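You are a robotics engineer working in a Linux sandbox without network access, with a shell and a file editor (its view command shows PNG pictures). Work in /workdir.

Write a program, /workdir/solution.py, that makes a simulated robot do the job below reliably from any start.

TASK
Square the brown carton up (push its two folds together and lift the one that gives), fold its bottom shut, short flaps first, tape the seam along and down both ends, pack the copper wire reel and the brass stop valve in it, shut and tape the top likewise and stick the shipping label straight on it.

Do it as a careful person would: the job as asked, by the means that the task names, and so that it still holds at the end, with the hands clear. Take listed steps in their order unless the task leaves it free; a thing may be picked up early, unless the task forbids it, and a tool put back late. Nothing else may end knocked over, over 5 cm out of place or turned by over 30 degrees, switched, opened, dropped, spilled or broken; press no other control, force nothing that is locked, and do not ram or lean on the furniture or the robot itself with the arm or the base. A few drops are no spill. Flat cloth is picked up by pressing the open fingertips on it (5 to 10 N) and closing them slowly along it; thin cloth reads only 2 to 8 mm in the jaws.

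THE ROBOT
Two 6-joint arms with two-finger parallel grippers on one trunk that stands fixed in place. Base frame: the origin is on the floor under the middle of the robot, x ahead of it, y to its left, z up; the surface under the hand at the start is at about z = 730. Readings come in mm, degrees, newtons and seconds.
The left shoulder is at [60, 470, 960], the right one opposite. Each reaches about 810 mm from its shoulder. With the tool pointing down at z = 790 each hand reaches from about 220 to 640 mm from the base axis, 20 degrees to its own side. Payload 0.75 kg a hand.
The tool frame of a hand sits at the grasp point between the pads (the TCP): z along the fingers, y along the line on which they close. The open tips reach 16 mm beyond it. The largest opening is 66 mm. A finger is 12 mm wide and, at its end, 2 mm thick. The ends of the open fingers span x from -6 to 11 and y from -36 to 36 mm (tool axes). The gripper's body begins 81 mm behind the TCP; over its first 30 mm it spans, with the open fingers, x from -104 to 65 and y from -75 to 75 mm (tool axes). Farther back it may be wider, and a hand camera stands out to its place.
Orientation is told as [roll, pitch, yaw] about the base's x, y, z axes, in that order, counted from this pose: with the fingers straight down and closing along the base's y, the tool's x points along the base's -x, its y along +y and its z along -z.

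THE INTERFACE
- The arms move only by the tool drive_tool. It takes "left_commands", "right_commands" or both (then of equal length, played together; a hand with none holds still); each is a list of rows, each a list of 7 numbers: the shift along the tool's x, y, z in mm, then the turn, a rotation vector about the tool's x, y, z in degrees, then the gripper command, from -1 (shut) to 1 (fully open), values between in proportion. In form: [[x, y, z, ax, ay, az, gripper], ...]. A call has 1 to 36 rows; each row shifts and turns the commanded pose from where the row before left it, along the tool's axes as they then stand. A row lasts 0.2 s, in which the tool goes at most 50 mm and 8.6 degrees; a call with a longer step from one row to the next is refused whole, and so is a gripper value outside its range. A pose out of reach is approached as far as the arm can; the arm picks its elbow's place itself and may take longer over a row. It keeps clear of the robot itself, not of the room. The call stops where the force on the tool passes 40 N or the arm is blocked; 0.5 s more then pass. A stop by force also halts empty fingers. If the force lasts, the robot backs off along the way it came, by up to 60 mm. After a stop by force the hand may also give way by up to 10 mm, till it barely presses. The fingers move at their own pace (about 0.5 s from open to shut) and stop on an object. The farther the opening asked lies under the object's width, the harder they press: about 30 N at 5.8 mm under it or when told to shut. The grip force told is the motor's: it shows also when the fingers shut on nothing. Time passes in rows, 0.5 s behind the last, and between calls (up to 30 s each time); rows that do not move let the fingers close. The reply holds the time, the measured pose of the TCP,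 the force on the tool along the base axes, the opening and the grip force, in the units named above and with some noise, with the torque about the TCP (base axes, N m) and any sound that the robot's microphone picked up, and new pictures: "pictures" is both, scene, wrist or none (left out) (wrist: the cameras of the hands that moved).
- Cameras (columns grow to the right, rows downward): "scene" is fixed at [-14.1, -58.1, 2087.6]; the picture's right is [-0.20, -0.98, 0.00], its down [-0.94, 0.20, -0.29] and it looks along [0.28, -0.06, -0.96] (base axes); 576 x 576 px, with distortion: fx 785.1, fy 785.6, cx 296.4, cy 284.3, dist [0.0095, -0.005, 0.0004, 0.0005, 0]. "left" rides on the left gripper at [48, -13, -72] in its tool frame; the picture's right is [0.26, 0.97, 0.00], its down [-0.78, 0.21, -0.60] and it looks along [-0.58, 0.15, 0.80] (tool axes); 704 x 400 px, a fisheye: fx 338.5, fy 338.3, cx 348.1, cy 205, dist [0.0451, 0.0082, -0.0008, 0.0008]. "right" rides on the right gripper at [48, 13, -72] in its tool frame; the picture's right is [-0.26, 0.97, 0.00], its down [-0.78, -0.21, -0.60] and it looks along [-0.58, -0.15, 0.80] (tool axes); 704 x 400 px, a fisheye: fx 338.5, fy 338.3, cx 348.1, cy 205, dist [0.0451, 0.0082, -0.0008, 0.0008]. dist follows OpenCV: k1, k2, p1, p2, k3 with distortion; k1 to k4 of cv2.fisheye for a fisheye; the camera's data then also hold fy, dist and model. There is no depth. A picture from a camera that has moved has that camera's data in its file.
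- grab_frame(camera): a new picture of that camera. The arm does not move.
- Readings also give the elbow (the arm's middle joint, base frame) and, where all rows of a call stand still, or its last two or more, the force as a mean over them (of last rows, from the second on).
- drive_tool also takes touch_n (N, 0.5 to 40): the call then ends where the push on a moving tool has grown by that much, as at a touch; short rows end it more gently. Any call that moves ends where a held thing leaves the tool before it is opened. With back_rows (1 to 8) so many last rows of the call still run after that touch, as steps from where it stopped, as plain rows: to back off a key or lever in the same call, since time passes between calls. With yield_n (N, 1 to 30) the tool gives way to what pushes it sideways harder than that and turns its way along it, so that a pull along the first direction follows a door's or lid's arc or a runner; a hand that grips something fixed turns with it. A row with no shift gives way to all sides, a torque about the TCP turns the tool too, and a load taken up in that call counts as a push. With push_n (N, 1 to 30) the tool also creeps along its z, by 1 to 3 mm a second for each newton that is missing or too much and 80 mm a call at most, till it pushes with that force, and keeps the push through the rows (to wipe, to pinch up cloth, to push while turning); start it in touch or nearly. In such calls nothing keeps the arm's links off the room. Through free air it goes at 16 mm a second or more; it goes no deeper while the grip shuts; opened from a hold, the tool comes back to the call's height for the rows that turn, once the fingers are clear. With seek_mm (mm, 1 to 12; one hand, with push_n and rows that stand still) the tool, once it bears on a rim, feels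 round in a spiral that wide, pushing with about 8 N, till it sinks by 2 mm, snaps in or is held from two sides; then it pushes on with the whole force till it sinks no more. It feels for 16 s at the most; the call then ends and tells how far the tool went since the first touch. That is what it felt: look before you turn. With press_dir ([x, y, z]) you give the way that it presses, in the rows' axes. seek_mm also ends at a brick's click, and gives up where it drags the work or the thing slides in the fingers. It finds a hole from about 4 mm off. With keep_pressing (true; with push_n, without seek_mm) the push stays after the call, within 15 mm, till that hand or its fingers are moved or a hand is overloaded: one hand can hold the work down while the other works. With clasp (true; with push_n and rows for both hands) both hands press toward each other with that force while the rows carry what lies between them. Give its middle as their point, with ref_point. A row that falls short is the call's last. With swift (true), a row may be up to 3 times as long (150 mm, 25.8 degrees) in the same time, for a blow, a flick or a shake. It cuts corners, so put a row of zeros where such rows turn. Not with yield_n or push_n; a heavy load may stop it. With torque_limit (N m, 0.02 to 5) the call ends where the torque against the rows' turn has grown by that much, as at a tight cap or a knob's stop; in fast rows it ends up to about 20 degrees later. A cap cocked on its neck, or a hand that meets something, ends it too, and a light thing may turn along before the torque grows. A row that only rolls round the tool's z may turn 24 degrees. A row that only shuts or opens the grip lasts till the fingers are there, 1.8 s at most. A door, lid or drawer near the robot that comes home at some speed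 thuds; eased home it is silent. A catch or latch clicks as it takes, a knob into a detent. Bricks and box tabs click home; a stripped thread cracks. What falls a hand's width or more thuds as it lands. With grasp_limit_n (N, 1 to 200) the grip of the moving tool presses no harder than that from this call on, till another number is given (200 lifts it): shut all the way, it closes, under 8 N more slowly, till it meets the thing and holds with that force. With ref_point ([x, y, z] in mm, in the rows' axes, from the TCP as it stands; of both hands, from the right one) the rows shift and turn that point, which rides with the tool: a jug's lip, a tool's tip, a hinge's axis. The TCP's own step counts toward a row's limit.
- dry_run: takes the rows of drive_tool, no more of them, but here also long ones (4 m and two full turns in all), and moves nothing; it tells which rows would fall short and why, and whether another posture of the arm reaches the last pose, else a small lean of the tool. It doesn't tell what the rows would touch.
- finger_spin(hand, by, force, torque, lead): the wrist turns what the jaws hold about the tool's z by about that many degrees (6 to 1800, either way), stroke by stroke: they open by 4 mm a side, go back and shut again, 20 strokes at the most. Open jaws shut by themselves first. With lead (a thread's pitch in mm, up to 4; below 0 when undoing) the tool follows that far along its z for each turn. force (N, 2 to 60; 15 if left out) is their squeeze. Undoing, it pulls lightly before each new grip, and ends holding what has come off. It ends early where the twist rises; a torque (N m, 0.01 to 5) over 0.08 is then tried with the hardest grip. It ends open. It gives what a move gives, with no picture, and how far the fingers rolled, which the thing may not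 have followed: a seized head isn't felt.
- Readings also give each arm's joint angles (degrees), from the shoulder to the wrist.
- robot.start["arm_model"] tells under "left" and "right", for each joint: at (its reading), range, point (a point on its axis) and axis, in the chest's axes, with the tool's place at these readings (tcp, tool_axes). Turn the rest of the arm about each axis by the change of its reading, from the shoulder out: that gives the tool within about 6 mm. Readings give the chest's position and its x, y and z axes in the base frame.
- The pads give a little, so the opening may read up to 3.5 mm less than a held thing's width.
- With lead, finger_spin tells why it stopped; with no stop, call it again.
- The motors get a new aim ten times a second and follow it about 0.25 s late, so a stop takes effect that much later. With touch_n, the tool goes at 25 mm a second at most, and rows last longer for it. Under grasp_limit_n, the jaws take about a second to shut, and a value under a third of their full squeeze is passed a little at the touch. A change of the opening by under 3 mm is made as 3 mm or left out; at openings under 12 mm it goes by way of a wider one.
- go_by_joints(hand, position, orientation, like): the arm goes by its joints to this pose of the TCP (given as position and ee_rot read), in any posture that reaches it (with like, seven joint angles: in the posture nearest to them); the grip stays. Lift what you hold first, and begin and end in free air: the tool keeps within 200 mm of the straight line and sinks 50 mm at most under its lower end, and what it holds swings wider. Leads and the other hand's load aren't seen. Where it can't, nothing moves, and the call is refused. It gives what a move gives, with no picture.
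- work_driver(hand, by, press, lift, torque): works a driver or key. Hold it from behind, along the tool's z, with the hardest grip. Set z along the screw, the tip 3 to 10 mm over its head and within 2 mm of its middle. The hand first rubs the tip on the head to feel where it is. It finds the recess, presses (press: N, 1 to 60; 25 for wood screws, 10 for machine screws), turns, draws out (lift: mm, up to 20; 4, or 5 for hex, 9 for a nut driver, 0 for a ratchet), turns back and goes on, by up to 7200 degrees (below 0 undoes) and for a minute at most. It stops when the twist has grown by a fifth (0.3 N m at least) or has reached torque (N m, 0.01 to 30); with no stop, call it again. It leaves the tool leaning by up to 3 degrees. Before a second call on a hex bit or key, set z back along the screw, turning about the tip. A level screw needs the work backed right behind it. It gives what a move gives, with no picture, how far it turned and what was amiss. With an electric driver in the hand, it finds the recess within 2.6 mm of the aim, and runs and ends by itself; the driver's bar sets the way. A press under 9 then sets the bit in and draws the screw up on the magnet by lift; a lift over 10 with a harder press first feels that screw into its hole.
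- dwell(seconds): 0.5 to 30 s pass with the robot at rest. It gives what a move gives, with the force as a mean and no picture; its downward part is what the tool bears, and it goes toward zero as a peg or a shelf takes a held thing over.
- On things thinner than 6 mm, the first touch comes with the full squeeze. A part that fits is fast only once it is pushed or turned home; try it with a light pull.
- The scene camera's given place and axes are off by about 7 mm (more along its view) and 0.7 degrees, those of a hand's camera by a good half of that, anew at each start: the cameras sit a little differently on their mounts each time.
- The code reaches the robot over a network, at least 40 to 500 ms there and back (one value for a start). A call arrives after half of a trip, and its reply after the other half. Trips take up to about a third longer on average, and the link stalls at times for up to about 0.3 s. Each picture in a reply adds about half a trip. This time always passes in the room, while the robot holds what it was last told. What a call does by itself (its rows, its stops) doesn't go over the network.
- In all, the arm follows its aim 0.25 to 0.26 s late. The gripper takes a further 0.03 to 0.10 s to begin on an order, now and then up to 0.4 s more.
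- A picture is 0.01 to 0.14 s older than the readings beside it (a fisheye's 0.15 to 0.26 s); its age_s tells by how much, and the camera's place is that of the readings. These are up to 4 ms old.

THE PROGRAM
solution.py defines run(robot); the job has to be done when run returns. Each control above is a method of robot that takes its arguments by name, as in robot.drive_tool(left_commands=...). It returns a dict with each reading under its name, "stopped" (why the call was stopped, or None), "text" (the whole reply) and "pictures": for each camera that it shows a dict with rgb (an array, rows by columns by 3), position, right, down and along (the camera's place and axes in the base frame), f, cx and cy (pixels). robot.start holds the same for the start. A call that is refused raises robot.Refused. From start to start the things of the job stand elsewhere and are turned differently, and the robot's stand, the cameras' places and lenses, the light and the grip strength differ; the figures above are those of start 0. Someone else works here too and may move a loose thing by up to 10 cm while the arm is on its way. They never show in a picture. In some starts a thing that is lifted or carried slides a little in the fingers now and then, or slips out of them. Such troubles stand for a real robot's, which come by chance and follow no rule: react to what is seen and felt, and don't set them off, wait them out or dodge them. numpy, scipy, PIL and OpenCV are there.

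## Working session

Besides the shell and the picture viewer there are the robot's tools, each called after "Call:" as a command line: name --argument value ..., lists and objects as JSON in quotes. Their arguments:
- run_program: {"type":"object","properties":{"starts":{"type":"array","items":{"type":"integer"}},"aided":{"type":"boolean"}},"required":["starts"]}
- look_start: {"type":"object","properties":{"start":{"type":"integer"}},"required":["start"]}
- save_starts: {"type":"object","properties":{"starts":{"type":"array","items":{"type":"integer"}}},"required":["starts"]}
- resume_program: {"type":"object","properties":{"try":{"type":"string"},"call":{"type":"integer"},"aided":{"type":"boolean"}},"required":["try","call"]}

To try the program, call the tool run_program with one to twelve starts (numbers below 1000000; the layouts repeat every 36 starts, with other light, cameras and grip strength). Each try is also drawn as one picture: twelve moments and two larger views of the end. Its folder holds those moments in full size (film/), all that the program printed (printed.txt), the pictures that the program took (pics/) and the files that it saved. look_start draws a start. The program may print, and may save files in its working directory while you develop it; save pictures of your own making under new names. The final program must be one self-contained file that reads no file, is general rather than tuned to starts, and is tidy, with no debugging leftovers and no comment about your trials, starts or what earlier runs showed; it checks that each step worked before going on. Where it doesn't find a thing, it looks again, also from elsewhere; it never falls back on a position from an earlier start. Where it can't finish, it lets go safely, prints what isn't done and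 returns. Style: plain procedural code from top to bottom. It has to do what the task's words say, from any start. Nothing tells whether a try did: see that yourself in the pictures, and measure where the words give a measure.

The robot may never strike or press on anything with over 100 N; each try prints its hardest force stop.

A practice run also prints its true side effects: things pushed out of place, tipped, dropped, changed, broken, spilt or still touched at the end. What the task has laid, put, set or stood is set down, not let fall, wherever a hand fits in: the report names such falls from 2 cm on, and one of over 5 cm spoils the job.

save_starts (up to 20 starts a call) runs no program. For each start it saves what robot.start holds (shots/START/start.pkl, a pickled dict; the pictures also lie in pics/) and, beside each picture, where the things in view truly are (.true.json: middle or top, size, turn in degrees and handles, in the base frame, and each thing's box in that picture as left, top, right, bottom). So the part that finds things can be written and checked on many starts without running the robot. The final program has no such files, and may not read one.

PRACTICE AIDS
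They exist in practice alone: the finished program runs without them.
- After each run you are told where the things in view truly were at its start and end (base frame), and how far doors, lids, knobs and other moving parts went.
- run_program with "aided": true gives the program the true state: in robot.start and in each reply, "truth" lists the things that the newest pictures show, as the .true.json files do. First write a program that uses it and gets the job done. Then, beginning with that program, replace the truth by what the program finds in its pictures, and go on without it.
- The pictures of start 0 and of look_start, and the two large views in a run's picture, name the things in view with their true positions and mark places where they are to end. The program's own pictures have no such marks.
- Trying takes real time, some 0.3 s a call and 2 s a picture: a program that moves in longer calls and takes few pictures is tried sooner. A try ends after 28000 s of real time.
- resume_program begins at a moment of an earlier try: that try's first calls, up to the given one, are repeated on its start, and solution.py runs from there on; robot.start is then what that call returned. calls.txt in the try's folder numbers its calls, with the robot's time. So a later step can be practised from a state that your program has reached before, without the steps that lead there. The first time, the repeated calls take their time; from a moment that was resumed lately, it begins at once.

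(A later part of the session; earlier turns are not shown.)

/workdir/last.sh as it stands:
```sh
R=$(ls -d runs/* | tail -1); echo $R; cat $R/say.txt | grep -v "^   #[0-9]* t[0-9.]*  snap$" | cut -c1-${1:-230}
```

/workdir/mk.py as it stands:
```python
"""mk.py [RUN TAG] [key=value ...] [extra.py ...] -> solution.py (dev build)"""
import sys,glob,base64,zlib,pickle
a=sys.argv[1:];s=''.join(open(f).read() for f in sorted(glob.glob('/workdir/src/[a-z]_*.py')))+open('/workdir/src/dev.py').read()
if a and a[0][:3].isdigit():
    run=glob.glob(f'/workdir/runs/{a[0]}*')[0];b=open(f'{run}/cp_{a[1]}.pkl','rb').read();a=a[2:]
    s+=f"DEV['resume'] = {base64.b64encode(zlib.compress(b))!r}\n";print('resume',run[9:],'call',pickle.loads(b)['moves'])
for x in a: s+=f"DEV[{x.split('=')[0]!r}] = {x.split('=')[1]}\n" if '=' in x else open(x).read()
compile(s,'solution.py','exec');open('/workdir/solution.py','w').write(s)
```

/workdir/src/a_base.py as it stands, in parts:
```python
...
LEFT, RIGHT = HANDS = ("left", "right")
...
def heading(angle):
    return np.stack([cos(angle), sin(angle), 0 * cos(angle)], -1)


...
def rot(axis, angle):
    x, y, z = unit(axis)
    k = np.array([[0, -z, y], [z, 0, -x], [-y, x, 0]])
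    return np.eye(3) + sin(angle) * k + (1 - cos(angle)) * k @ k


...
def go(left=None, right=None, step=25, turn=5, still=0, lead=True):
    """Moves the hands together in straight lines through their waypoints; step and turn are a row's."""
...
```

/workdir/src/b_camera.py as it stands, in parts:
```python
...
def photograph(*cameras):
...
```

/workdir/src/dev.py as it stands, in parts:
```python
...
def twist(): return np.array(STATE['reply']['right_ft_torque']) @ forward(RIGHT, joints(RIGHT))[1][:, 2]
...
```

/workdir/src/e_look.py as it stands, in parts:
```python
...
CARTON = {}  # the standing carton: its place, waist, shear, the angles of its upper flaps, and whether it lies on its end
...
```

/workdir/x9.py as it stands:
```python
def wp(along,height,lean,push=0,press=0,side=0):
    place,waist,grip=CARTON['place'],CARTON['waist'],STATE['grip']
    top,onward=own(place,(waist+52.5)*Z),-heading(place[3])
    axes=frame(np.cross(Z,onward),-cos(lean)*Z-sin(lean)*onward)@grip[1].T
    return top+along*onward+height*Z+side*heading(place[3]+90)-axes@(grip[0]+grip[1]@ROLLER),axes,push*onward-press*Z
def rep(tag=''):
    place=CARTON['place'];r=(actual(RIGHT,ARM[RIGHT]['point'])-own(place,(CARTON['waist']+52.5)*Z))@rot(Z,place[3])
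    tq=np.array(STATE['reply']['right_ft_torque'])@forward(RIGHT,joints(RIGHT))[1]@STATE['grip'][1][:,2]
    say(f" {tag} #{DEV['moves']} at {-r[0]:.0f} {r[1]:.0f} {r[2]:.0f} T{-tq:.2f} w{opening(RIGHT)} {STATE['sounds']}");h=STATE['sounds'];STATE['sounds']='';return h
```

Call:
resume_program --try "077_start3" --call 125 --aided true

```text
start 3: the program ran to its end; ended at 410 s after 18 calls; force stops 0; side effects: carton back bottom is still touched; carton front bottom is still touched; carton gun is still touched; picture: runs/084_start3/film.png
truly, at the start (base frame, mm): brown carton middle [389.0, -171.0, 732.0], turned -86.0 degrees; copper wire reel middle [346.0, 140.0, 749.0], turned 105.0 degrees; brown carton inside top [344.0, -174.0, 808.0], turned -86.0 degrees; brass stop valve middle [481.0, 74.0, 750.0], turned -79.0 degrees; shipping label middle [561.0, 100.0, 805.0], turned -86.0 degrees; brown carton left wall middle [386.0, -135.0, 738.0], turned to 2.0 degrees (shut 90.0, open 0.0); brown carton left top flap middle [471.0, -130.0, 738.0], turned to 0.0 degrees (shut 90.0, open 0.0); brown carton front top flap middle [477.0, -165.0, 732.0], turned to 0.0 degrees (shut 90.0, open 0.0); brown carton back wall middle [399.0, -320.0, 741.0], turned to 178.0 degrees (shut 90.0, open 0.0); brown carton left bottom flap middle [302.0, -141.0, 738.0], turned to 0.0 degrees (shut 90.0, open 0.0); brown carton front bottom flap middle [300.0, -176.0, 732.0], turned to 0.0 degrees (shut 90.0, open 0.0); brown carton back top flap middle [487.0, -314.0, 741.0], turned to 0.0 degrees (shut 90.0, open 0.0); terminal block middle [357.0, 283.0, 748.0], turned -90.0 degrees; terminal cover middle [481.0, 286.0, 751.0], turned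 -90.0 degrees; brown carton back bottom flap middle [310.0, -326.0, 741.0], turned to 0.0 degrees (shut 90.0, open 0.0); shaft cap middle [419.0, 325.0, 746.0], turned -90.0 degrees
truly, at the end (base frame, mm): brown carton middle [408.0, -40.0, 856.0], turned -178.0 degrees; copper wire reel middle [346.0, 140.0, 749.0], turned 105.0 degrees; brown carton inside top [411.0, -116.0, 901.0], turned -178.0 degrees; brass stop valve middle [481.0, 74.0, 750.0], turned -79.0 degrees; shipping label middle [561.0, 100.0, 805.0], turned -86.0 degrees; brown carton right bottom flap middle [337.0, -118.0, 898.0], turned to 97.4 degrees (shut 90.0, open 0.0); brown carton front bottom flap middle [410.0, -78.0, 907.0], turned to 90.7 degrees (shut 90.0, open 0.0); red tape gun middle [558.0, -109.0, 1010.0], turned 21.0 degrees; brown carton back bottom flap middle [412.0, -155.0, 906.0], turned to 90.8 degrees (shut 90.0, open 0.0); brown carton right wall middle [299.0, -120.0, 856.0], turned to 89.9 degrees (shut 90.0, open 0.0); brown carton back wall middle [413.0, -193.0, 856.0], turned to 90.1 degrees (shut 90.0, open 0.0); brown carton left bottom flap middle [485.0, -114.0, 898.0], turned to 97.4 degrees (shut 90.0, open 0.0); brown carton right top flap middle [299.0, -119.0, 771.0], turned to -0.0 degrees (shut 90.0, open 0.0); brown carton left wall middle [522.0, -113.0, 856.0], turned to 89.9 degrees (shut 90.0, open 0.0); brown carton back top flap middle [413.0, -189.0, 768.0], turned to 6.0 degrees (shut 90.0, open 0.0); brown carton left top flap middle [523.0, -113.0, 771.0], turned to 0.0 degrees (shut 90.0, open 0.0)
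truly, parts that move: brown carton left wall turns from 90 (shut) to 0 (open) degrees: 2 at the start, 2 to 89.9 on the way, 89.9 at the end; brown carton left top flap turns from 90 (shut) to 0 (open) degrees: 0 at the start, 0 to 0 on the way, 0 at the end; brown carton front top flap turns from 90 (shut) to 0 (open) degrees: 0 at the start, 0 to 0 on the way, 0 at the end; brown carton back wall turns from 90 (shut) to 0 (open) degrees: 178 at the start, 90.1 to 178 on the way, 90.1 at the end; brown carton left bottom flap turns from 90 (shut) to 0 (open) degrees: 0 at the start, 0 to 97.4 on the way, 97.4 at the end; brown carton front bottom flap turns from 90 (shut) to 0 (open) degrees: 0 at the start, 0 to 90.7 on the way, 90.7 at the end; brown carton back top flap turns from 90 (shut) to 0 (open) degrees: 0 at the start, 0 to 6.5 on the way, 6 at the end; brown carton back bottom flap turns from 90 (shut) to 0 (open) degrees: 0 at the start, 0 to 90.8 on the way, 90.8 at the end
```

```bash
cd /workdir && ./last.sh; python3 t17.py 084 125 150 | cut -c1-200
```

```text
runs/084_start3
 free #127 at -133 0 -42 T0.08 w21.8 
 3N #128 at -125 1 -42 T-0.37 w21.8 
sign 1
 tw5 #129 at -106 2 -41 T-0.51 w23.2 
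 tw10 #130 at -90 2 -38 T-0.54 w24.4 rip
 tw15 #131 at -79 2 -36 T-0.74 w25.8 
 tw20 #134 at -67 1 -31 T-0.90 w27.2 
 tw25 #135 at -56 0 -27 T-1.06 w28.8 
 tw30 #136 at -48 0 -23 T-1.36 w30.2 
 tw20 #139 at -54 5 -26 T-0.37 w29.1 
 tw10 #140 at -80 7 -34 T-0.20 w25.5 
 tw0 #141 at -124 3 -38 T0.07 w21.8 
ERR KeyboardInterrupt() []
== err call 143 t408.5
#144 aim[165.   0.  30.] is[161.5   1.3  36.2] F[0. 0.] F6 -0.00/-0.180 T0.14 ax[-0. -1.] lean15 w21.8 box[-4.  1.] gun [-34.  14.   4.] 
#145 aim[135.   0. -44.] is[133.2   0.4 -42.5] F[0. 0.] F6 0.04/-0.180 T0.08 ax[-0. -0.] lean12 w21.8 box[-4.  1.] gun [-34.  14.   5.] 
#146 aim[126.  -0. -44.] is[125.1   0.9 -41.7] F[-3.  0.] F6 0.52/-0.180 T-0.37 ax[-0. -1.] lean12 w21.8 box[-4.  1.] gun [-34.  14.   5.] 
#147 aim[111.  -0. -44.] is[105.7   1.9 -40.5] F[-4.  0.] F6 0.67/-0.179 T-0.51 ax[ 0. -1.] lean6 w23.2 box[-4.  1.] gun [-34.  18.   5.] 
#148 aim[ 95.  -0. -42.] is[ 90.    2.2 -38.1] F[-4.  0.] F6 0.67/-0.177 T-0.54 ax[ 0. -1.] lean1 w24.4 box[-4.  1.] gun [-34.  21.   5.] rip
#149 aim[ 80.  -0. -39.] is[ 78.6   1.8 -35.6] F[-4.  0.] F6 0.93/-0.175 T-0.74 ax[ 0. -1.] lean-3 w25.8 box[-4.  1.] gun [-33.  24.   6.] 
```

```bash
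cd /workdir
tail -22 runs/081_start3/say.txt | cut -c1-120
cat > x10.py <<'EOF'
def tw(w,twist):
    side=np.cross(Z,-heading(CARTON['place'][3]))
    return (w[0],rot(side,twist)@w[1],w[2])
def exp(tag):
    rep('start')
    go(right=[wp(112,12.5,50,0,4),wp(122,12.5,57),wp(135,5,58),wp(138,-12,58)],step=3.5,turn=3,still=1);rep('free')
    go(right=wp(129,-12,58,-2.5),step=4,still=1);rep('2.5N')
    for t in (0,4,8,12,16,20,24):
        go(right=tw(wp(129,-12,58,-5),t),step=4,turn=3,still=2);rep(f'tw{t}')
        if abs(twist())>0.85: break
    photograph(RIGHT,'scene')
    for h in (-24,-36,-47):
        t+=1;go(right=tw(wp(129,h,58,-5),t),step=3.5,turn=3,still=1);rep(f'h{h}')
    for l in (53,48,43,38,33):
        go(right=tw(wp(129,h,l,-5),t),step=4,turn=3,still=1)
        if 'snap' in rep(f'l{l}'): break
    go(right=[wp(129,h,44),wp(158,h,44),wp(160,50,35)],step=8);rep('out')
    photograph(RIGHT,'scene')
EOF
python3 mk.py 081_start3 n most=0 x9.py x10.py
```

```text
 free #127 at -148 2 -38 T0.12 w21.8 
 tap -45 24 #129 at -107 7 -42 T-0.47 w23.0 
 tap -33 24 #131 at -109 9 -32 T-0.42 w23.0 
 tap -21 24 #133 at -108 8 -20 T-0.50 w23.0 
 tap -9 24 #135 at -108 7 -9 T-0.45 w23.0 rip
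 corner #136 at -105 0 19 T0.22 w21.8 
 first #138 at -33 -2 15 T-0.44 w21.8 rip, rip, rip, rip
 second #140 at 100 -3 11 T-0.49 w22.1 rip, rip, rip, rip
== n call 141 t426.6
 corner #142 at 135 2 -10 T0.29 w21.8 rip
 tap -10 24 #144 at 114 -5 -2 T0.43 w23.8 rip
 tap -22 24 #146 at 111 -6 -14 T0.48 w24.1 
 tap -34 24 #148 at 110 -6 -24 T0.48 w24.1 
 tap -45 24 #150 at 109 -8 -35 T0.45 w24.4 
   #153 t449.5  snap
 cut #153 at 104 -4 -33 T0.29 w24.4 snap
   put_gun_back #161 w 0.0 42.8
   seen True [415.0, -112.1] yaw 3.2 sh 0 fl [90. 90. 90. 90.] sc 0.32 err [3.5, 1.4, 0.2] true sh -0 [91. 91. 90. 90.] 
   tape_shown #169 [72. 71. 81. 76. 72. 72. 67. 60. 60. 55. 54. 59. 64. 70. 75. 77. 77. 69. 65. 65. 79. 64. -0.]
ERR KeyboardInterrupt() []
== err call 169 t498.8
resume runs/081_start3 call 141
```

Call:
resume_program --try "081_start3" --call 141 --aided true

```text
start 3: the program ran to its end; ended at 463 s after 19 calls; force stops 0; side effects: carton back bottom is still touched; carton front bottom is still touched; carton gun is still touched; picture: runs/085_start3/film.png
truly, at the start (base frame, mm): brown carton middle [389.0, -171.0, 732.0], turned -86.0 degrees; copper wire reel middle [346.0, 140.0, 749.0], turned 105.0 degrees; brown carton inside top [344.0, -174.0, 808.0], turned -86.0 degrees; brass stop valve middle [481.0, 74.0, 750.0], turned -79.0 degrees; shipping label middle [561.0, 100.0, 805.0], turned -86.0 degrees; brown carton left wall middle [386.0, -135.0, 738.0], turned to 2.0 degrees (shut 90.0, open 0.0); brown carton left top flap middle [471.0, -130.0, 738.0], turned to 0.0 degrees (shut 90.0, open 0.0); brown carton front top flap middle [477.0, -165.0, 732.0], turned to 0.0 degrees (shut 90.0, open 0.0);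 brown carton back wall middle [399.0, -320.0, 741.0], turned to 178.0 degrees (shut 90.0, open 0.0); brown carton left bottom flap middle [302.0, -141.0, 738.0], turned to 0.0 degrees (shut 90.0, open 0.0); brown carton front bottom flap middle [300.0, -176.0, 732.0], turned to 0.0 degrees (shut 90.0, open 0.0); brown carton back top flap middle [487.0, -314.0, 741.0], turned to 0.0 degrees (shut 90.0, open 0.0); terminal block middle [357.0, 283.0, 748.0], turned -90.0 degrees; terminal cover middle [481.0, 286.0, 751.0], turned -90.0 degrees; brown carton back bottom flap middle [310.0, -326.0, 741.0], turned to 0.0 degrees (shut 90.0, open 0.0); shaft cap middle [419.0, 325.0, 746.0], turned -90.0 degrees
truly, at the end (base frame, mm): brown carton middle [408.0, -37.0, 856.0], turned -177.0 degrees; copper wire reel middle [346.0, 140.0, 749.0], turned 105.0 degrees; brown carton inside top [411.0, -114.0, 901.0], turned -177.0 degrees; brass stop valve middle [481.0, 74.0, 750.0], turned -79.0 degrees; shipping label middle [561.0, 100.0, 805.0], turned -86.0 degrees; brown carton front bottom flap middle [410.0, -75.0, 907.0], turned to 90.4 degrees (shut 90.0, open 0.0); brown carton left bottom flap middle [485.0, -111.0, 902.0], turned to 91.0 degrees (shut 90.0, open 0.0); brown carton back bottom flap middle [413.0, -153.0, 907.0], turned to 90.4 degrees (shut 90.0, open 0.0); red tape gun middle [211.0, -123.0, 1084.0], turned 2.0 degrees; brown carton left wall middle [523.0, -109.0, 856.0], turned to 89.9 degrees (shut 90.0, open 0.0); brown carton right bottom flap middle [338.0, -118.0, 903.0], turned to 91.0 degrees (shut 90.0, open 0.0); brown carton back wall middle [415.0, -191.0, 856.0], turned to 90.1 degrees (shut 90.0, open 0.0); brown carton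 right wall middle [300.0, -119.0, 856.0], turned to 89.9 degrees (shut 90.0, open 0.0); brown carton back top flap middle [415.0, -190.0, 768.0], turned to 2.0 degrees (shut 90.0, open 0.0); brown carton right top flap middle [300.0, -119.0, 772.0], turned to -0.0 degrees (shut 90.0, open 0.0); label feeder middle [587.0, 102.0, 767.0], turned -86.0 degrees
truly, parts that move: brown carton left wall turns from 90 (shut) to 0 (open) degrees: 2 at the start, 2 to 89.9 on the way, 89.9 at the end; brown carton left top flap turns from 90 (shut) to 0 (open) degrees: 0 at the start, 0 to 0 on the way, 0 at the end; brown carton front top flap turns from 90 (shut) to 0 (open) degrees: 0 at the start, 0 to 0 on the way, 0 at the end; brown carton back wall turns from 90 (shut) to 0 (open) degrees: 178 at the start, 90.1 to 178 on the way, 90.1 at the end; brown carton left bottom flap turns from 90 (shut) to 0 (open) degrees: 0 at the start, 0 to 97.4 on the way, 91 at the end; brown carton front bottom flap turns from 90 (shut) to 0 (open) degrees: 0 at the start, 0 to 90.7 on the way, 90.4 at the end; brown carton back top flap turns from 90 (shut) to 0 (open) degrees: 0 at the start, 0 to 6.5 on the way, 2 at the end; brown carton back bottom flap turns from 90 (shut) to 0 (open) degrees: 0 at the start, 0 to 90.8 on the way, 90.4 at the end
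```

```bash
cd /workdir && ./last.sh; cat src/b_camera.py src/c_find.py
```

```text
runs/085_start3
 start #141 at 101 -3 11 T-0.47 w22.4 
 free #142 at 139 2 -10 T0.30 w21.8 rip
 2.5N #143 at 127 1 -8 T0.49 w22.1 
 tw0 #144 at 121 -2 -8 T0.50 w22.7 
 tw4 #145 at 113 -1 3 T0.64 w23.8 
 tw8 #146 at 106 -2 10 T0.71 w24.9 
 tw12 #147 at 101 -2 18 T0.79 w25.8 
 tw16 #148 at 97 -1 27 T0.80 w26.9 rip
 tw20 #149 at 93 -0 36 T1.05 w28.3 
 h-24 #152 at 94 -2 26 T0.97 w28.3 
 h-36 #153 at 94 -2 15 T1.06 w28.6 rip
 h-47 #154 at 93 -1 7 T1.09 w28.6 
 l53 #155 at 88 -1 6 T1.02 w29.1 
 l48 #156 at 82 -0 4 T1.01 w29.1 
 l43 #157 at 78 0 2 T0.99 w29.1 snap
 out #158 at 162 1 51 T0.15 w25.2 
ERR KeyboardInterrupt() []
== err call 160 t461.6


# ---------------------------------------------------------------- cameras

def project(view, points):
    """The pixels at which a view shows the points."""
    x, y, z = np.moveaxis((points - view["pose"][0]) @ view["pose"][1], -1, 0)
    k = view["dist"]
    if view["model"] == "fisheye":
        r = np.hypot(x, y) + 1e-9
        t = np.minimum(np.arctan2(r, z), 1.5)
        scale = t * np.polyval([*k[3::-1], 1], t * t) / r
    else:
        z = np.maximum(z, 1)
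        r2 = np.minimum((x * x + y * y) / z**2, 1)
        scale = (1 + r2 * (k[0] + r2 * k[1])) / z
    return np.stack([view["cx"] + view["f"] * x * scale, view["cy"] + view["fy"] * y * scale], -1)


def rays(view, pixels):
    """The directions, in the camera's axes, that it sees at the pixels."""
    d = (pixels - [view["cx"], view["cy"]]) / [view["f"], view["fy"]]
    t = r = norm(d) + 1e-9
    fisheye = view["model"] == "fisheye"
    for _ in range(8):
        t = r / np.polyval([*view["dist"][3 if fisheye else 1::-1], 1], t * t)
    t = t if fisheye else np.arctan(t)
    return np.column_stack([d * (np.sin(t) / r)[:, None], np.cos(t)])


def displaced(pose, error):
    return pose[0] + error[:3], Rotation.from_rotvec(error[3:], degrees=True).as_matrix() @ pose[1]


def camera_pose(view, errors):
    """Where a view was truly taken from. The errors are those of each arm's joints, shoulder and camera mount,
    and those of the scene camera, six of each."""
    if view["camera"] == "scene":
        return displaced(view["given"], errors[36:])
    hand = view["camera"]
    offset, shoulder, mount = errors[:36].reshape(2, 3, 6)[HANDS.index(hand)]
    p, axes = forward(hand, view["joints"][hand], SHOULDER[hand])
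    mount = displaced((axes.T @ (view["given"][0] - p), axes.T @ view["given"][1]), mount)
    p, axes = forward(hand, view["joints"][hand] + offset, displaced(SHOULDER[hand], shoulder))
    return p + axes @ mount[0], axes @ mount[1]


def adopt(errors):
    STATE["errors"] = errors
    for hand, (offset, shoulder, _) in zip(HANDS, errors[:36].reshape(2, 3, 6)):
        ARM[hand].update(offset=offset, shoulder=displaced(SHOULDER[hand], shoulder))


def corners(solids):
    return [middle + (shell(-1, 1, -1, 1, -1, 1, 0.5) * half) @ axes.T for middle, axes, half in solids]


def blot(free, view, parts):
    """Takes the outlines of the parts out of a picture's mask."""
    for part in parts:
        part = part[unit(part - view["pose"][0]) @ view["pose"][1][:, 2] > 0.1]
        if len(part) > 2:
            cv2.fillConvexPoly(free, cv2.convexHull(project(view, part).astype(np.int32)), 0)
    return free


def unhidden(view):
    """The part of a picture that neither arm covers."""
    free = np.ones(view["rgb"].shape[:2], np.uint8)
    for hand in HANDS:
        q = view["joints"][hand] + ARM[hand]["offset"]
        p, axes = forward(hand, q)
        parts = [finger[k:k + 12] for finger in fingers(view["jaws"][hand]) for k in range(0, 24, 6)]
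        parts += [shell(-28, 28, *sorted([s * view["jaws"][hand] / 2, s * (view["jaws"][hand] / 2 + 22)]), -70, -48, 8)
                  for s in (1, -1)]
        blot(free, view, [part @ axes.T + p for part in parts + ARM[hand]["carried"]])
        if hand != view["camera"]:
            blot(free, view, corners(arm_solids(hand, q)[1:]))
    return cv2.erode(free, np.ones((13, 13)), borderValue=0)


def settle_view(view):
    view["pose"] = camera_pose(view, STATE["errors"])
    view["free"] = unhidden(view)
    return view


def photograph(*cameras):
    views = []
    for camera in cameras:
        picture = call("grab_frame", camera=camera)["pictures"][camera]
        u, _, v = np.linalg.svd(np.column_stack([picture["right"], picture["down"], picture["along"]]))
        views.append(settle_view(dict(picture, camera=camera, maps={}, given=(np.array(picture["position"]), u @ v),
                                      joints={hand: read_joints(hand) for hand in HANDS},
                                      jaws={hand: opening(hand) for hand in HANDS})))
    return views


def features(view):
    sift = cv2.SIFT_create(contrastThreshold=0.012)
    grey = cv2.resize(cv2.cvtColor(view["rgb"], cv2.COLOR_RGB2GRAY), None, fx=2, fy=2, interpolation=cv2.INTER_CUBIC)
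    points, marks = sift.detectAndCompute(grey, cv2.resize(view["free"], None, fx=2, fy=2))
    best = [k for k in np.argsort([-point.response for point in points]) if 2.5 < points[k].size < 24][:1000]
    if not best:
        return np.zeros((0, 3)), np.zeros((0, 128))
    pixels = (np.array([points[k].pt for k in best]) - 0.75) / 2
    return rays(view, pixels), np.sqrt(marks[best] / marks[best].sum(1, keepdims=True))


def match(views, found, slack):
    """Follows features from view to view; gives each sighting's view, point and direction."""
    first = np.cumsum([0] + [len(directions) for directions, _ in found])
    links = [np.zeros((2, 0), int)]
    for i, j in zip(*np.triu_indices(len(views), 1)):
        base = views[j]["pose"][0] - views[i]["pose"][0]
        if norm(base) < 20 or min(len(found[i][0]), len(found[j][0])) < 2:
            continue
        a, b = (found[k][0] @ views[k]["pose"][1].T for k in (i, j))
        possible = (np.abs(unit(np.cross(base, a)) @ b.T) < slack) & ((a @ base)[:, None] > b @ base)
        unlike = np.where(possible, 1 - found[i][1] @ found[j][1].T, 1)
        partner, (least, second) = unlike.argmin(1), np.partition(unlike, 1, axis=1)[:, :2].T
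        good = np.flatnonzero((least < np.minimum(0.55 * second, 0.1))
                              & (unlike.argmin(0)[partner] == np.arange(len(a))))
        if len(good) < 12:
            continue
        pa, pb = found[i][0][good], found[j][0][partner[good]]
        agree = cv2.findEssentialMat(pa[:, :2] / pa[:, 2:], pb[:, :2] / pb[:, 2:], np.eye(3), cv2.RANSAC, 0.999, 0.005)[1]
        if agree is not None and (agree > 0).sum() >= 10:
            good = good[agree.ravel() > 0]
            links.append(np.array([first[i] + good, first[j] + partner[good]]))
    links = np.hstack(links)
    track = connected_components(coo_matrix((np.ones(links.shape[1]), links), (first[-1], first[-1])), False)[1]
    seen = np.bincount(track)[track] >= 2
    return (np.repeat(np.arange(len(views)), np.diff(first))[seen], np.unique(track[seen], return_inverse=True)[1],
            np.vstack([directions for directions, _ in found])[seen])


def total(index, values):
    sums = np.zeros((index.max() + 1, *values.shape[1:]))
    np.add.at(sums, index, values)
    return sums


def adjust(views, sightings, errors, tolerances):
    """Bundle adjustment of the errors; also gives by how many pixels each sighting misses."""
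    camera, point, direction = sightings
    likely = np.r_[np.tile(np.r_[0.7, 0.4, 0.4, 2, 1.2, 1.8, np.repeat([2, 0.3, 4, 0.3], 3)], 2), np.repeat([6, 0.5], 3)]
    cloud = None
    for tolerance in tolerances:
        (p, axes), *nudged = [[np.array(part) for part in zip(*[camera_pose(view, errors + nudge) for view in views])]
                              for nudge in 1e-3 * np.eye(43, 42, -1)]
        motion = 1e3 * np.stack([np.hstack([p2 - p, Rotation.from_matrix(axes2 @ axes.transpose(0, 2, 1)).as_rotvec()])
                                 for p2, axes2 in nudged], -1)
        ray = np.einsum("nij,nj->ni", axes[camera], direction)
        if cloud is None:
            across = np.eye(3) - ray[:, :, None] * ray[:, None]
            cloud = np.linalg.solve(total(point, across) + 1e-4 * np.eye(3),
                                    total(point, across @ p[camera, :, None]) + 1e-4 * np.c_[[600, 0, TABLE]])[..., 0]
        sight = cloud[point] - p[camera]
        miss = 340 * (unit(sight) - ray)
        weight = (1 / (tolerance**2 + norm(miss)**2))[:, None, None]
        by_point = 340 * (np.eye(3) - unit(sight)[:, :, None] * unit(sight)[:, None]) / norm(sight)[:, None, None]
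        by_error = np.concatenate([-by_point, 340 * np.cross(np.eye(3), ray[:, None])], 2) @ motion[camera]
        both = np.concatenate([by_error, miss[:, :, None]], 2)
        coupling = total(point, weight * by_point @ both)
        solved = np.linalg.solve(total(point, weight * by_point @ by_point) + 1e-5 * np.eye(3), coupling)
        normal = (weight * both).reshape(-1, 43).T @ both.reshape(-1, 43)
        normal -= coupling.reshape(-1, 43).T @ solved.reshape(-1, 43)
        step = -np.linalg.solve(normal[:42, :42] + np.diag(likely**-2), normal[:42, 42] + errors / likely**2)
        errors, cloud = errors + step, cloud - solved @ np.r_[step, 1]
    return errors, norm(miss)


def calibrate(views):
    """Finds the errors of the joints' readings and of the cameras' mounts from what the views have in common."""
    found = [features(view) for view in views]
    for slack, tolerances in ((0.15, (20, 20, 10, 5, 3, 2, 1, 1)), (0.01, (3, 2, 1, 1, 0.7, 0.7))):
        sightings = match(views, found, slack)
        if len(sightings[0]) < 100:
            return False
        errors, miss = adjust(views, sightings, STATE["errors"], tolerances)
        adopt(errors)
        for view in views:
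            settle_view(view)
    agreeing = np.bincount(sightings[0][miss < 1], minlength=len(views))
    return all(sum(n > 20 for n, view in zip(agreeing, views) if view["camera"] == hand) >= 5 for hand in HANDS)


# ---------------------------------------------------------------- finding things
# A shape is a list of marks (cue, weight, points, tangents) in the thing's own axes, and the solids that hide them.
# A place is (x, y, z, yaw).

def sample(picture, pixels):
    flat = pixels.reshape(-1, 2).astype(np.float32)
    padded = np.resize(flat, (len(flat) // 1000 + 1, 1000, 2))
    values = cv2.remap(picture, padded, None, cv2.INTER_LINEAR)
    return values.reshape(-1, *picture.shape[2:])[:len(flat)].reshape(pixels.shape[:-1] + picture.shape[2:])


def brightness(view):
    return np.log(cv2.GaussianBlur(view["rgb"].astype(np.float32), (0, 0), 0.7) + 8)


def learn_colours(views):
    """Notes the table's colour in each camera; all colours are judged against it."""
    points = grid(np.arange(300, 640, 10), np.arange(-560, 300, 10), [TABLE])
    for camera in (*HANDS, "scene"):
        colours = [sample(brightness(view), project(view, points))[sample(view["free"], project(view, points)) > 0]
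                   for view in views if view["camera"] == camera]
        STATE[camera + " colour"] = np.median(np.vstack(colours), 0)


def ramp(value, start, end):
    return np.clip((value - start) / (end - start), 0, 1)


def edge_map(view):
    """Thin edges, each as the cosine and sine of twice its direction."""
    gx, gy = (cv2.Sobel(brightness(view), cv2.CV_32F, k, 1 - k, scale=1 / 8) for k in (1, 0))
    twice = np.dstack([(gy * gy - gx * gx).mean(2), -2 * (gx * gy).mean(2)])
    power = norm(twice) + 1e-12
    angle = np.arctan2(twice[..., 1], twice[..., 0]) / 2
    here, across = np.dstack(np.indices(power.shape)[::-1]), np.dstack([-np.sin(angle), np.cos(angle)])
    crest = (power >= sample(power, here + across)) & (power > sample(power, here - across)) & (view["free"] > 0)
    return twice * (crest / (power + 0.012**2))[..., None]


def cue_map(view, cue, blur):
    """How far each pixel shows a cue, blurred over so many pixels."""
    maps = view["maps"]
    if not maps:
        r, g, b = np.moveaxis(brightness(view) - STATE[view["camera"] + " colour"], -1, 0)
        grey, light = ramp(b - r, 0.2, 0.35), ramp((r + g + b) / 3, 0, 0.2)
        maps.update(red=ramp(r - g, 0.15, 0.35), yellow=ramp(g - b, 0.08, 0.22), grey=grey, white=grey * light,
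                    dark=grey * (1 - light), edge=edge_map(view))
    if (cue, blur) not in maps:
        smooth = cv2.GaussianBlur(maps[cue].astype(np.float32), (0, 0), blur)
        maps[cue, blur] = np.tanh(3.5 * blur * smooth) if cue == "edge" else smooth
    return maps[cue, blur]


def hidden(points, eye, solids):
    covered = np.zeros(len(points), bool)
    for middle, axes, half in solids:
        start, way = (points - middle) @ axes, (eye - points) @ axes + 1e-9
        bounds = np.sort([(0.4 - half - start) / way, (half - 0.4 - start) / way], axis=0)
        covered |= np.maximum(bounds[0].max(1), 0) < np.minimum(bounds[1].min(1), 1)
    return covered


def agreement(views, shape, places, blur):
    """How well the views show a shape at each of the places, from 0 to 1; the blur is in mm."""
    marks, solids = shape
    middle = places.mean(0)
    turns = Rotation.from_rotvec(places[:, 3:] * Z, degrees=True).as_matrix().transpose(0, 2, 1)
    sums = np.zeros((len(marks), 2, len(places)))
    for view in views:
        eye = (view["pose"][0] - middle[:3]) @ rot(Z, middle[3])
        for k, (cue, _, points, tangents) in enumerate(marks):
            seen = ~hidden(points, eye, solids)
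            if not seen.any():
                continue
            spots = points[seen] @ turns + places[:, None, :3]
            pixels = project(view, spots)
            scale = view["f"] / norm(eye - points.mean(0))
            value = sample(cue_map(view, cue, 1.5 ** round(np.log(max(blur * scale, 1)) / np.log(1.5))), pixels)
            if tangents is not None:
                u, v = np.moveaxis(unit(project(view, spots + tangents[seen] @ turns) - pixels + 1e-9), -1, 0)
                value = value[..., 0] * (u * u - v * v) + value[..., 1] * 2 * u * v
            weight = sample(view["free"], pixels) * scale / len(points)
            sums[k] += (weight * value).sum(1), weight.sum(1)
    weights = np.array([mark[1] for mark in marks])
    return weights @ (sums[:, 0] / (sums[:, 1] + 0.15)) / weights[weights > 0].sum()


def refine(views, shape, place, step, turn):
    """Climbs from a place to the best one near it, in ever finer steps."""
    while True:
        for _ in range(4):
            places = place + grid([0, -1, 1], [0, -1, 1], [0], [0, -1, 1]) * [step, step, 0, turn]
            scores = agreement(views, shape, places, step)
            place = places[scores.argmax()]
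            if scores.argmax() == 0:
                break
        if step < 0.6:
            return place, scores.max()
        step, turn = step / 2, turn / 2


def search(views, shape, near, span, swing, step=8):
    """The best place for a shape within span (x, y) and swing of a given one, and its score."""
    turn = min(25, np.degrees(1.3 * step / max(norm(mark[2][:, :2]).max() for mark in shape[0])))
    steps = [np.arange(-(reach // k), reach // k + 1) * k for reach, k in zip([*span, swing], (step, step, turn))]
    shifts = grid(steps[0], steps[1], [0], [0])
    places = [near + shifts + [0, 0, 0, yaw] for yaw in steps[2]]
    sparse = [(cue, weight, points[::3], None if tangents is None else tangents[::3])
              for cue, weight, points, tangents in shape[0]], shape[1]
    scores = np.hstack([agreement(views, sparse, batch, step / 2) for batch in places])
    places, found = np.vstack(places), []
    for _ in range(3):
        best = places[scores.argmax()]
        found.append(refine(views, shape, best, step / 2, turn / 2 * (swing > 0)))
        scores[norm((places - best) * [1, 1, 0, step / turn]) < 2.5 * step] = -1
    return max(found, key=lambda pair: pair[1])


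def patch(cue, weight, xs, ys, z):
    return cue, weight, grid(xs, ys, [z]), None


def ring(cue, weight, radius, z, middle=(0, 0)):
    angles = np.arange(0, 360, 15)
    tangents = heading(angles + 90) if cue == "edge" else None
    return cue, weight, radius * heading(angles) + [*middle, z], tangents


def lines(weight, segments, pitch=8):
    counts = [max(1, round(norm(np.subtract(b, a)) / pitch)) for a, b in segments]
    points = [np.linspace(a, b, 2 * n + 1)[1::2] for (a, b), n in zip(segments, counts)]
    return "edge", weight, np.vstack(points), np.repeat([unit(np.subtract(b, a)) for a, b in segments], counts, 0)


def rectangle(x0, x1, y0, y1, z):
    corners = [(x0, y0, z), (x1, y0, z), (x1, y1, z), (x0, y1, z)]
    return list(zip(corners, corners[1:] + corners[:1]))


def flat_carton():
    """The flat carton: x from its left fold at -112 to its right one at 262."""
    cuts, creases = [((-112, -47, 6), (-112, 47, 6)), ((262, -51, 13), (262, 51, 13))], [((40, -47, 13), (40, 47, 13))]
    for s in (1, -1):
        for (x0, z0), (x1, z1), hinge in (((-108, 8), (38, 13), 47), ((43, 13), (258.5, 13), 51)):
            corners = [(x, s * y, z) for x, y, z in ((x0, hinge, z0), (x0, hinge + 76, z0), (x1, hinge + 76, z1),
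                                                     (x1, hinge, z1))]
            cuts += zip(corners, corners[1:])
            creases.append((corners[0], corners[3]))
    return [lines(3, cuts), lines(1, creases)], []


LABEL_MARGIN = np.r_[-35:-31:2, 33:37:2]
VALVE_ENDS = np.r_[-33:-18:4, 21:36:4]
SHAPES = {
    "flat carton": flat_carton(),
    "reel": ([ring("grey", 1, 12, 38), ring("grey", 2, 22, 38), ring("grey", -2, 35, 38), ring("edge", 3, 27, 38),
              ring("red", 1, 5, 17)], []),
    "valve": ([ring("red", 3, 14, 39), ring("red", -2, 24, 39), ring("edge", 2, 16, 39),
               patch("yellow", 3, VALVE_ENDS, [-7, 0, 7], 19), patch("yellow", -2, VALVE_ENDS, [-26, 26], 19)], []),
    "gun": ([ring("red", 2, 30, 53, (36, 8)), ring("yellow", 1, 46, 53, (36, 8)), ring("red", -1, 46, 53, (36, 8)),
             ring("edge", 2, 37.5, 53, (36, 8)), ring("edge", 1, 55, 53, (36, 8)), ring("edge", 1, 12.5, 53, (141, -51)),
             patch("red", 2, np.arange(-145, -30, 10), [-22, -13], 45), lines(1, rectangle(-152, -25, -27, -8, 44))], []),
    "label": ([patch("white", 2, LABEL_MARGIN, np.arange(-50, 55, 10), 75), lines(3, rectangle(-38, 38, -57, 57, 75)),
               patch("dark", 1, [-48, 48], np.arange(-15, 75, 8), 75), patch("dark", 1, np.arange(-40, 45, 8), [68], 75),
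               patch("white", -1, np.arange(-40, 45, 8), [-66, 66], 75)], []),
}
REGIONS = {  # where to search first: the middle, and how far from it in x, y and yaw
    "flat carton": ((430, -100, TABLE, -90), (170, 230), 50), "gun": ((480, -470, TABLE, 0), (180, 270), 50),
    "reel": ((420, 150, TABLE, 0), (220, 320), 0), "valve": ((420, 150, TABLE, 0), (220, 320), 90),
    "label": ((530, 150, TABLE, -90), (180, 240), 60),
}
```

```bash
cd /workdir && ls runs/084_start3/pics runs/085_start3/pics | head -40; cat mont.py; cat t16.py; cat off.py
```

```text
runs/084_start3/pics:
161_right.json
161_right.png
162_scene.json
162_scene.png
166_right.json
166_right.png
167_scene.json
167_scene.png
171_right.json
171_right.png
172_scene.json
172_scene.png

runs/085_start3/pics:
182_right.json
182_right.png
183_scene.json
183_scene.png
191_right.json
191_right.png
192_scene.json
192_scene.png
import sys
from PIL import Image, ImageDraw
def mont(files,out,cols=2,scale=1,rot=False,crop=None):
    ims=[Image.open(f).convert('RGB') for f in files]
    if crop: ims=[i.crop(crop) for i in ims]
    ims=[i.rotate(180) if (rot and i.size[0]==704) else i for i in ims]
    ims=[i.resize((int(i.size[0]*scale),int(i.size[1]*scale)),Image.LANCZOS) for i in ims]
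    w=max(i.size[0] for i in ims);h=max(i.size[1] for i in ims)
    W=Image.new('RGB',(w*cols,h*((len(ims)+cols-1)//cols)))
    for k,i in enumerate(ims):
        ImageDraw.Draw(i).text((3,3),files[k].split('/')[-1],fill=(0,255,255))
        W.paste(i,((k%cols)*w,(k//cols)*h))
    W.save(out)
if __name__=='__main__':
    import argparse
    a=argparse.ArgumentParser();a.add_argument('f',nargs='+');a.add_argument('-o',default='v/m.png');a.add_argument('-c',type=int,default=2);a.add_argument('-s',type=float,default=1);a.add_argument('-r',action='store_true');a.add_argument('-k',default=None)
    a=a.parse_args();mont(a.f,a.o,a.c,a.s,a.r,tuple(map(int,a.k.split(','))) if a.k else None)
exec(open('/workdir/off.py').read())
run=sys.argv[1];d=state(run,sys.argv[2]);V,_=load(run,d['STATE']['errors']);a,b=int(sys.argv[3]),int(sys.argv[4])
V=[v for v in V if a<=v['index']<=b];print([(v['index'],v['camera']) for v in V])
sheet([v['rgb'] if v['camera']!='scene' else cv2.resize(v['rgb'][130:380,80:520],(704,400)) for v in V],3,float(sys.argv[5]) if len(sys.argv)>5 else 0.7)
"""offline helpers: exec this, then V=load(run)"""
import glob,json,pickle,sys,time
for f in sorted(glob.glob('/workdir/src/[a-z]_*.py')): exec(compile(open(f).read(),f,'exec'))
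np.set_printoptions(precision=1,suppress=True,linewidth=200)
def reset():
    adopt(np.zeros(42))
    for h in HANDS: ARM[h].update(offset=np.zeros(6),jaws=66,**EMPTY)
def load(run,errors=None):
    reset();D=pickle.load(open(f'/workdir/runs/{run}/log.pkl','rb'));V=[];truth={};pics={}
    if errors is not None: adopt(errors)
    for f in sorted(glob.glob(f'/workdir/runs/{run}/pics/*.json')):
        if 'true' in f: continue
        c=json.load(open(f));pics[(f.split('_')[-1][:-5],*np.round(c['position'],1),c['age_s'])]=f[:-5]+'.png'
    for i,r in enumerate(D['log']):
        if 'left_position' in r: STATE['reply']=r
        for t in r.get('truth') or []: truth[t['name'].replace('brown carton ','')]=t
        if r['control']!='grab_frame': continue
        for n,p in r['pics'].items():
            f=pics[(n,*np.round(p['position'],1),p['age_s'])]
            u,_,v=np.linalg.svd(np.column_stack([p['right'],p['down'],p['along']]))
            for h in HANDS: ARM[h]['carried']=r['arm'][h]['carried']
            V.append(settle_view(dict(p,rgb=cv2.imread(f)[:,:,::-1].copy(),camera=n,maps={},given=(np.array(p['position']),u@v),joints={h:read_joints(h) for h in HANDS},jaws={h:opening(h) for h in HANDS},file=f,index=i,truth=dict(truth))))
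    return V,truth
def sheet(tiles,cols,scale=1,out='/workdir/v/m.png'):
    tiles=[np.dstack([t]*3) if t.ndim==2 else t for t in tiles]
    h=max(t.shape[0] for t in tiles);w=max(t.shape[1] for t in tiles);W=np.zeros((h*((len(tiles)+cols-1)//cols),w*cols,3),np.uint8)
    for k,t in enumerate(tiles): W[k//cols*h:k//cols*h+t.shape[0],k%cols*w:k%cols*w+t.shape[1]]=t
    cv2.imwrite(out,cv2.resize(W[:,:,::-1],None,fx=scale,fy=scale,interpolation=cv2.INTER_AREA))
def state(run,tag):
    d=pickle.load(open(glob.glob(f'/workdir/runs/{run}*')[0]+f'/cp_{tag}.pkl','rb'));STATE.update(d['STATE'])
    for k,v in(('ARM',ARM),('ROOM',ROOM),('THINGS',THINGS),('CARTON',CARTON)): v.clear();v.update(d[k])
    return d
_roomiest=roomiest
def roomiest(*a):
    r=_roomiest(*a);STATE['margin']=r[1];return r
```

```bash
cd /workdir && ls runs/077_start3/pics | tail -8; python3 mont.py runs/084_start3/pics/161_right.png runs/084_start3/pics/171_right.png runs/085_start3/pics/182_right.png runs/085_start3/pics/191_right.png -c 2 -s 0.9
```

```text
140_scene.json
140_scene.png
141_left.json
141_left.png
143_right.json
143_right.png
148_right.json
148_right.png
```

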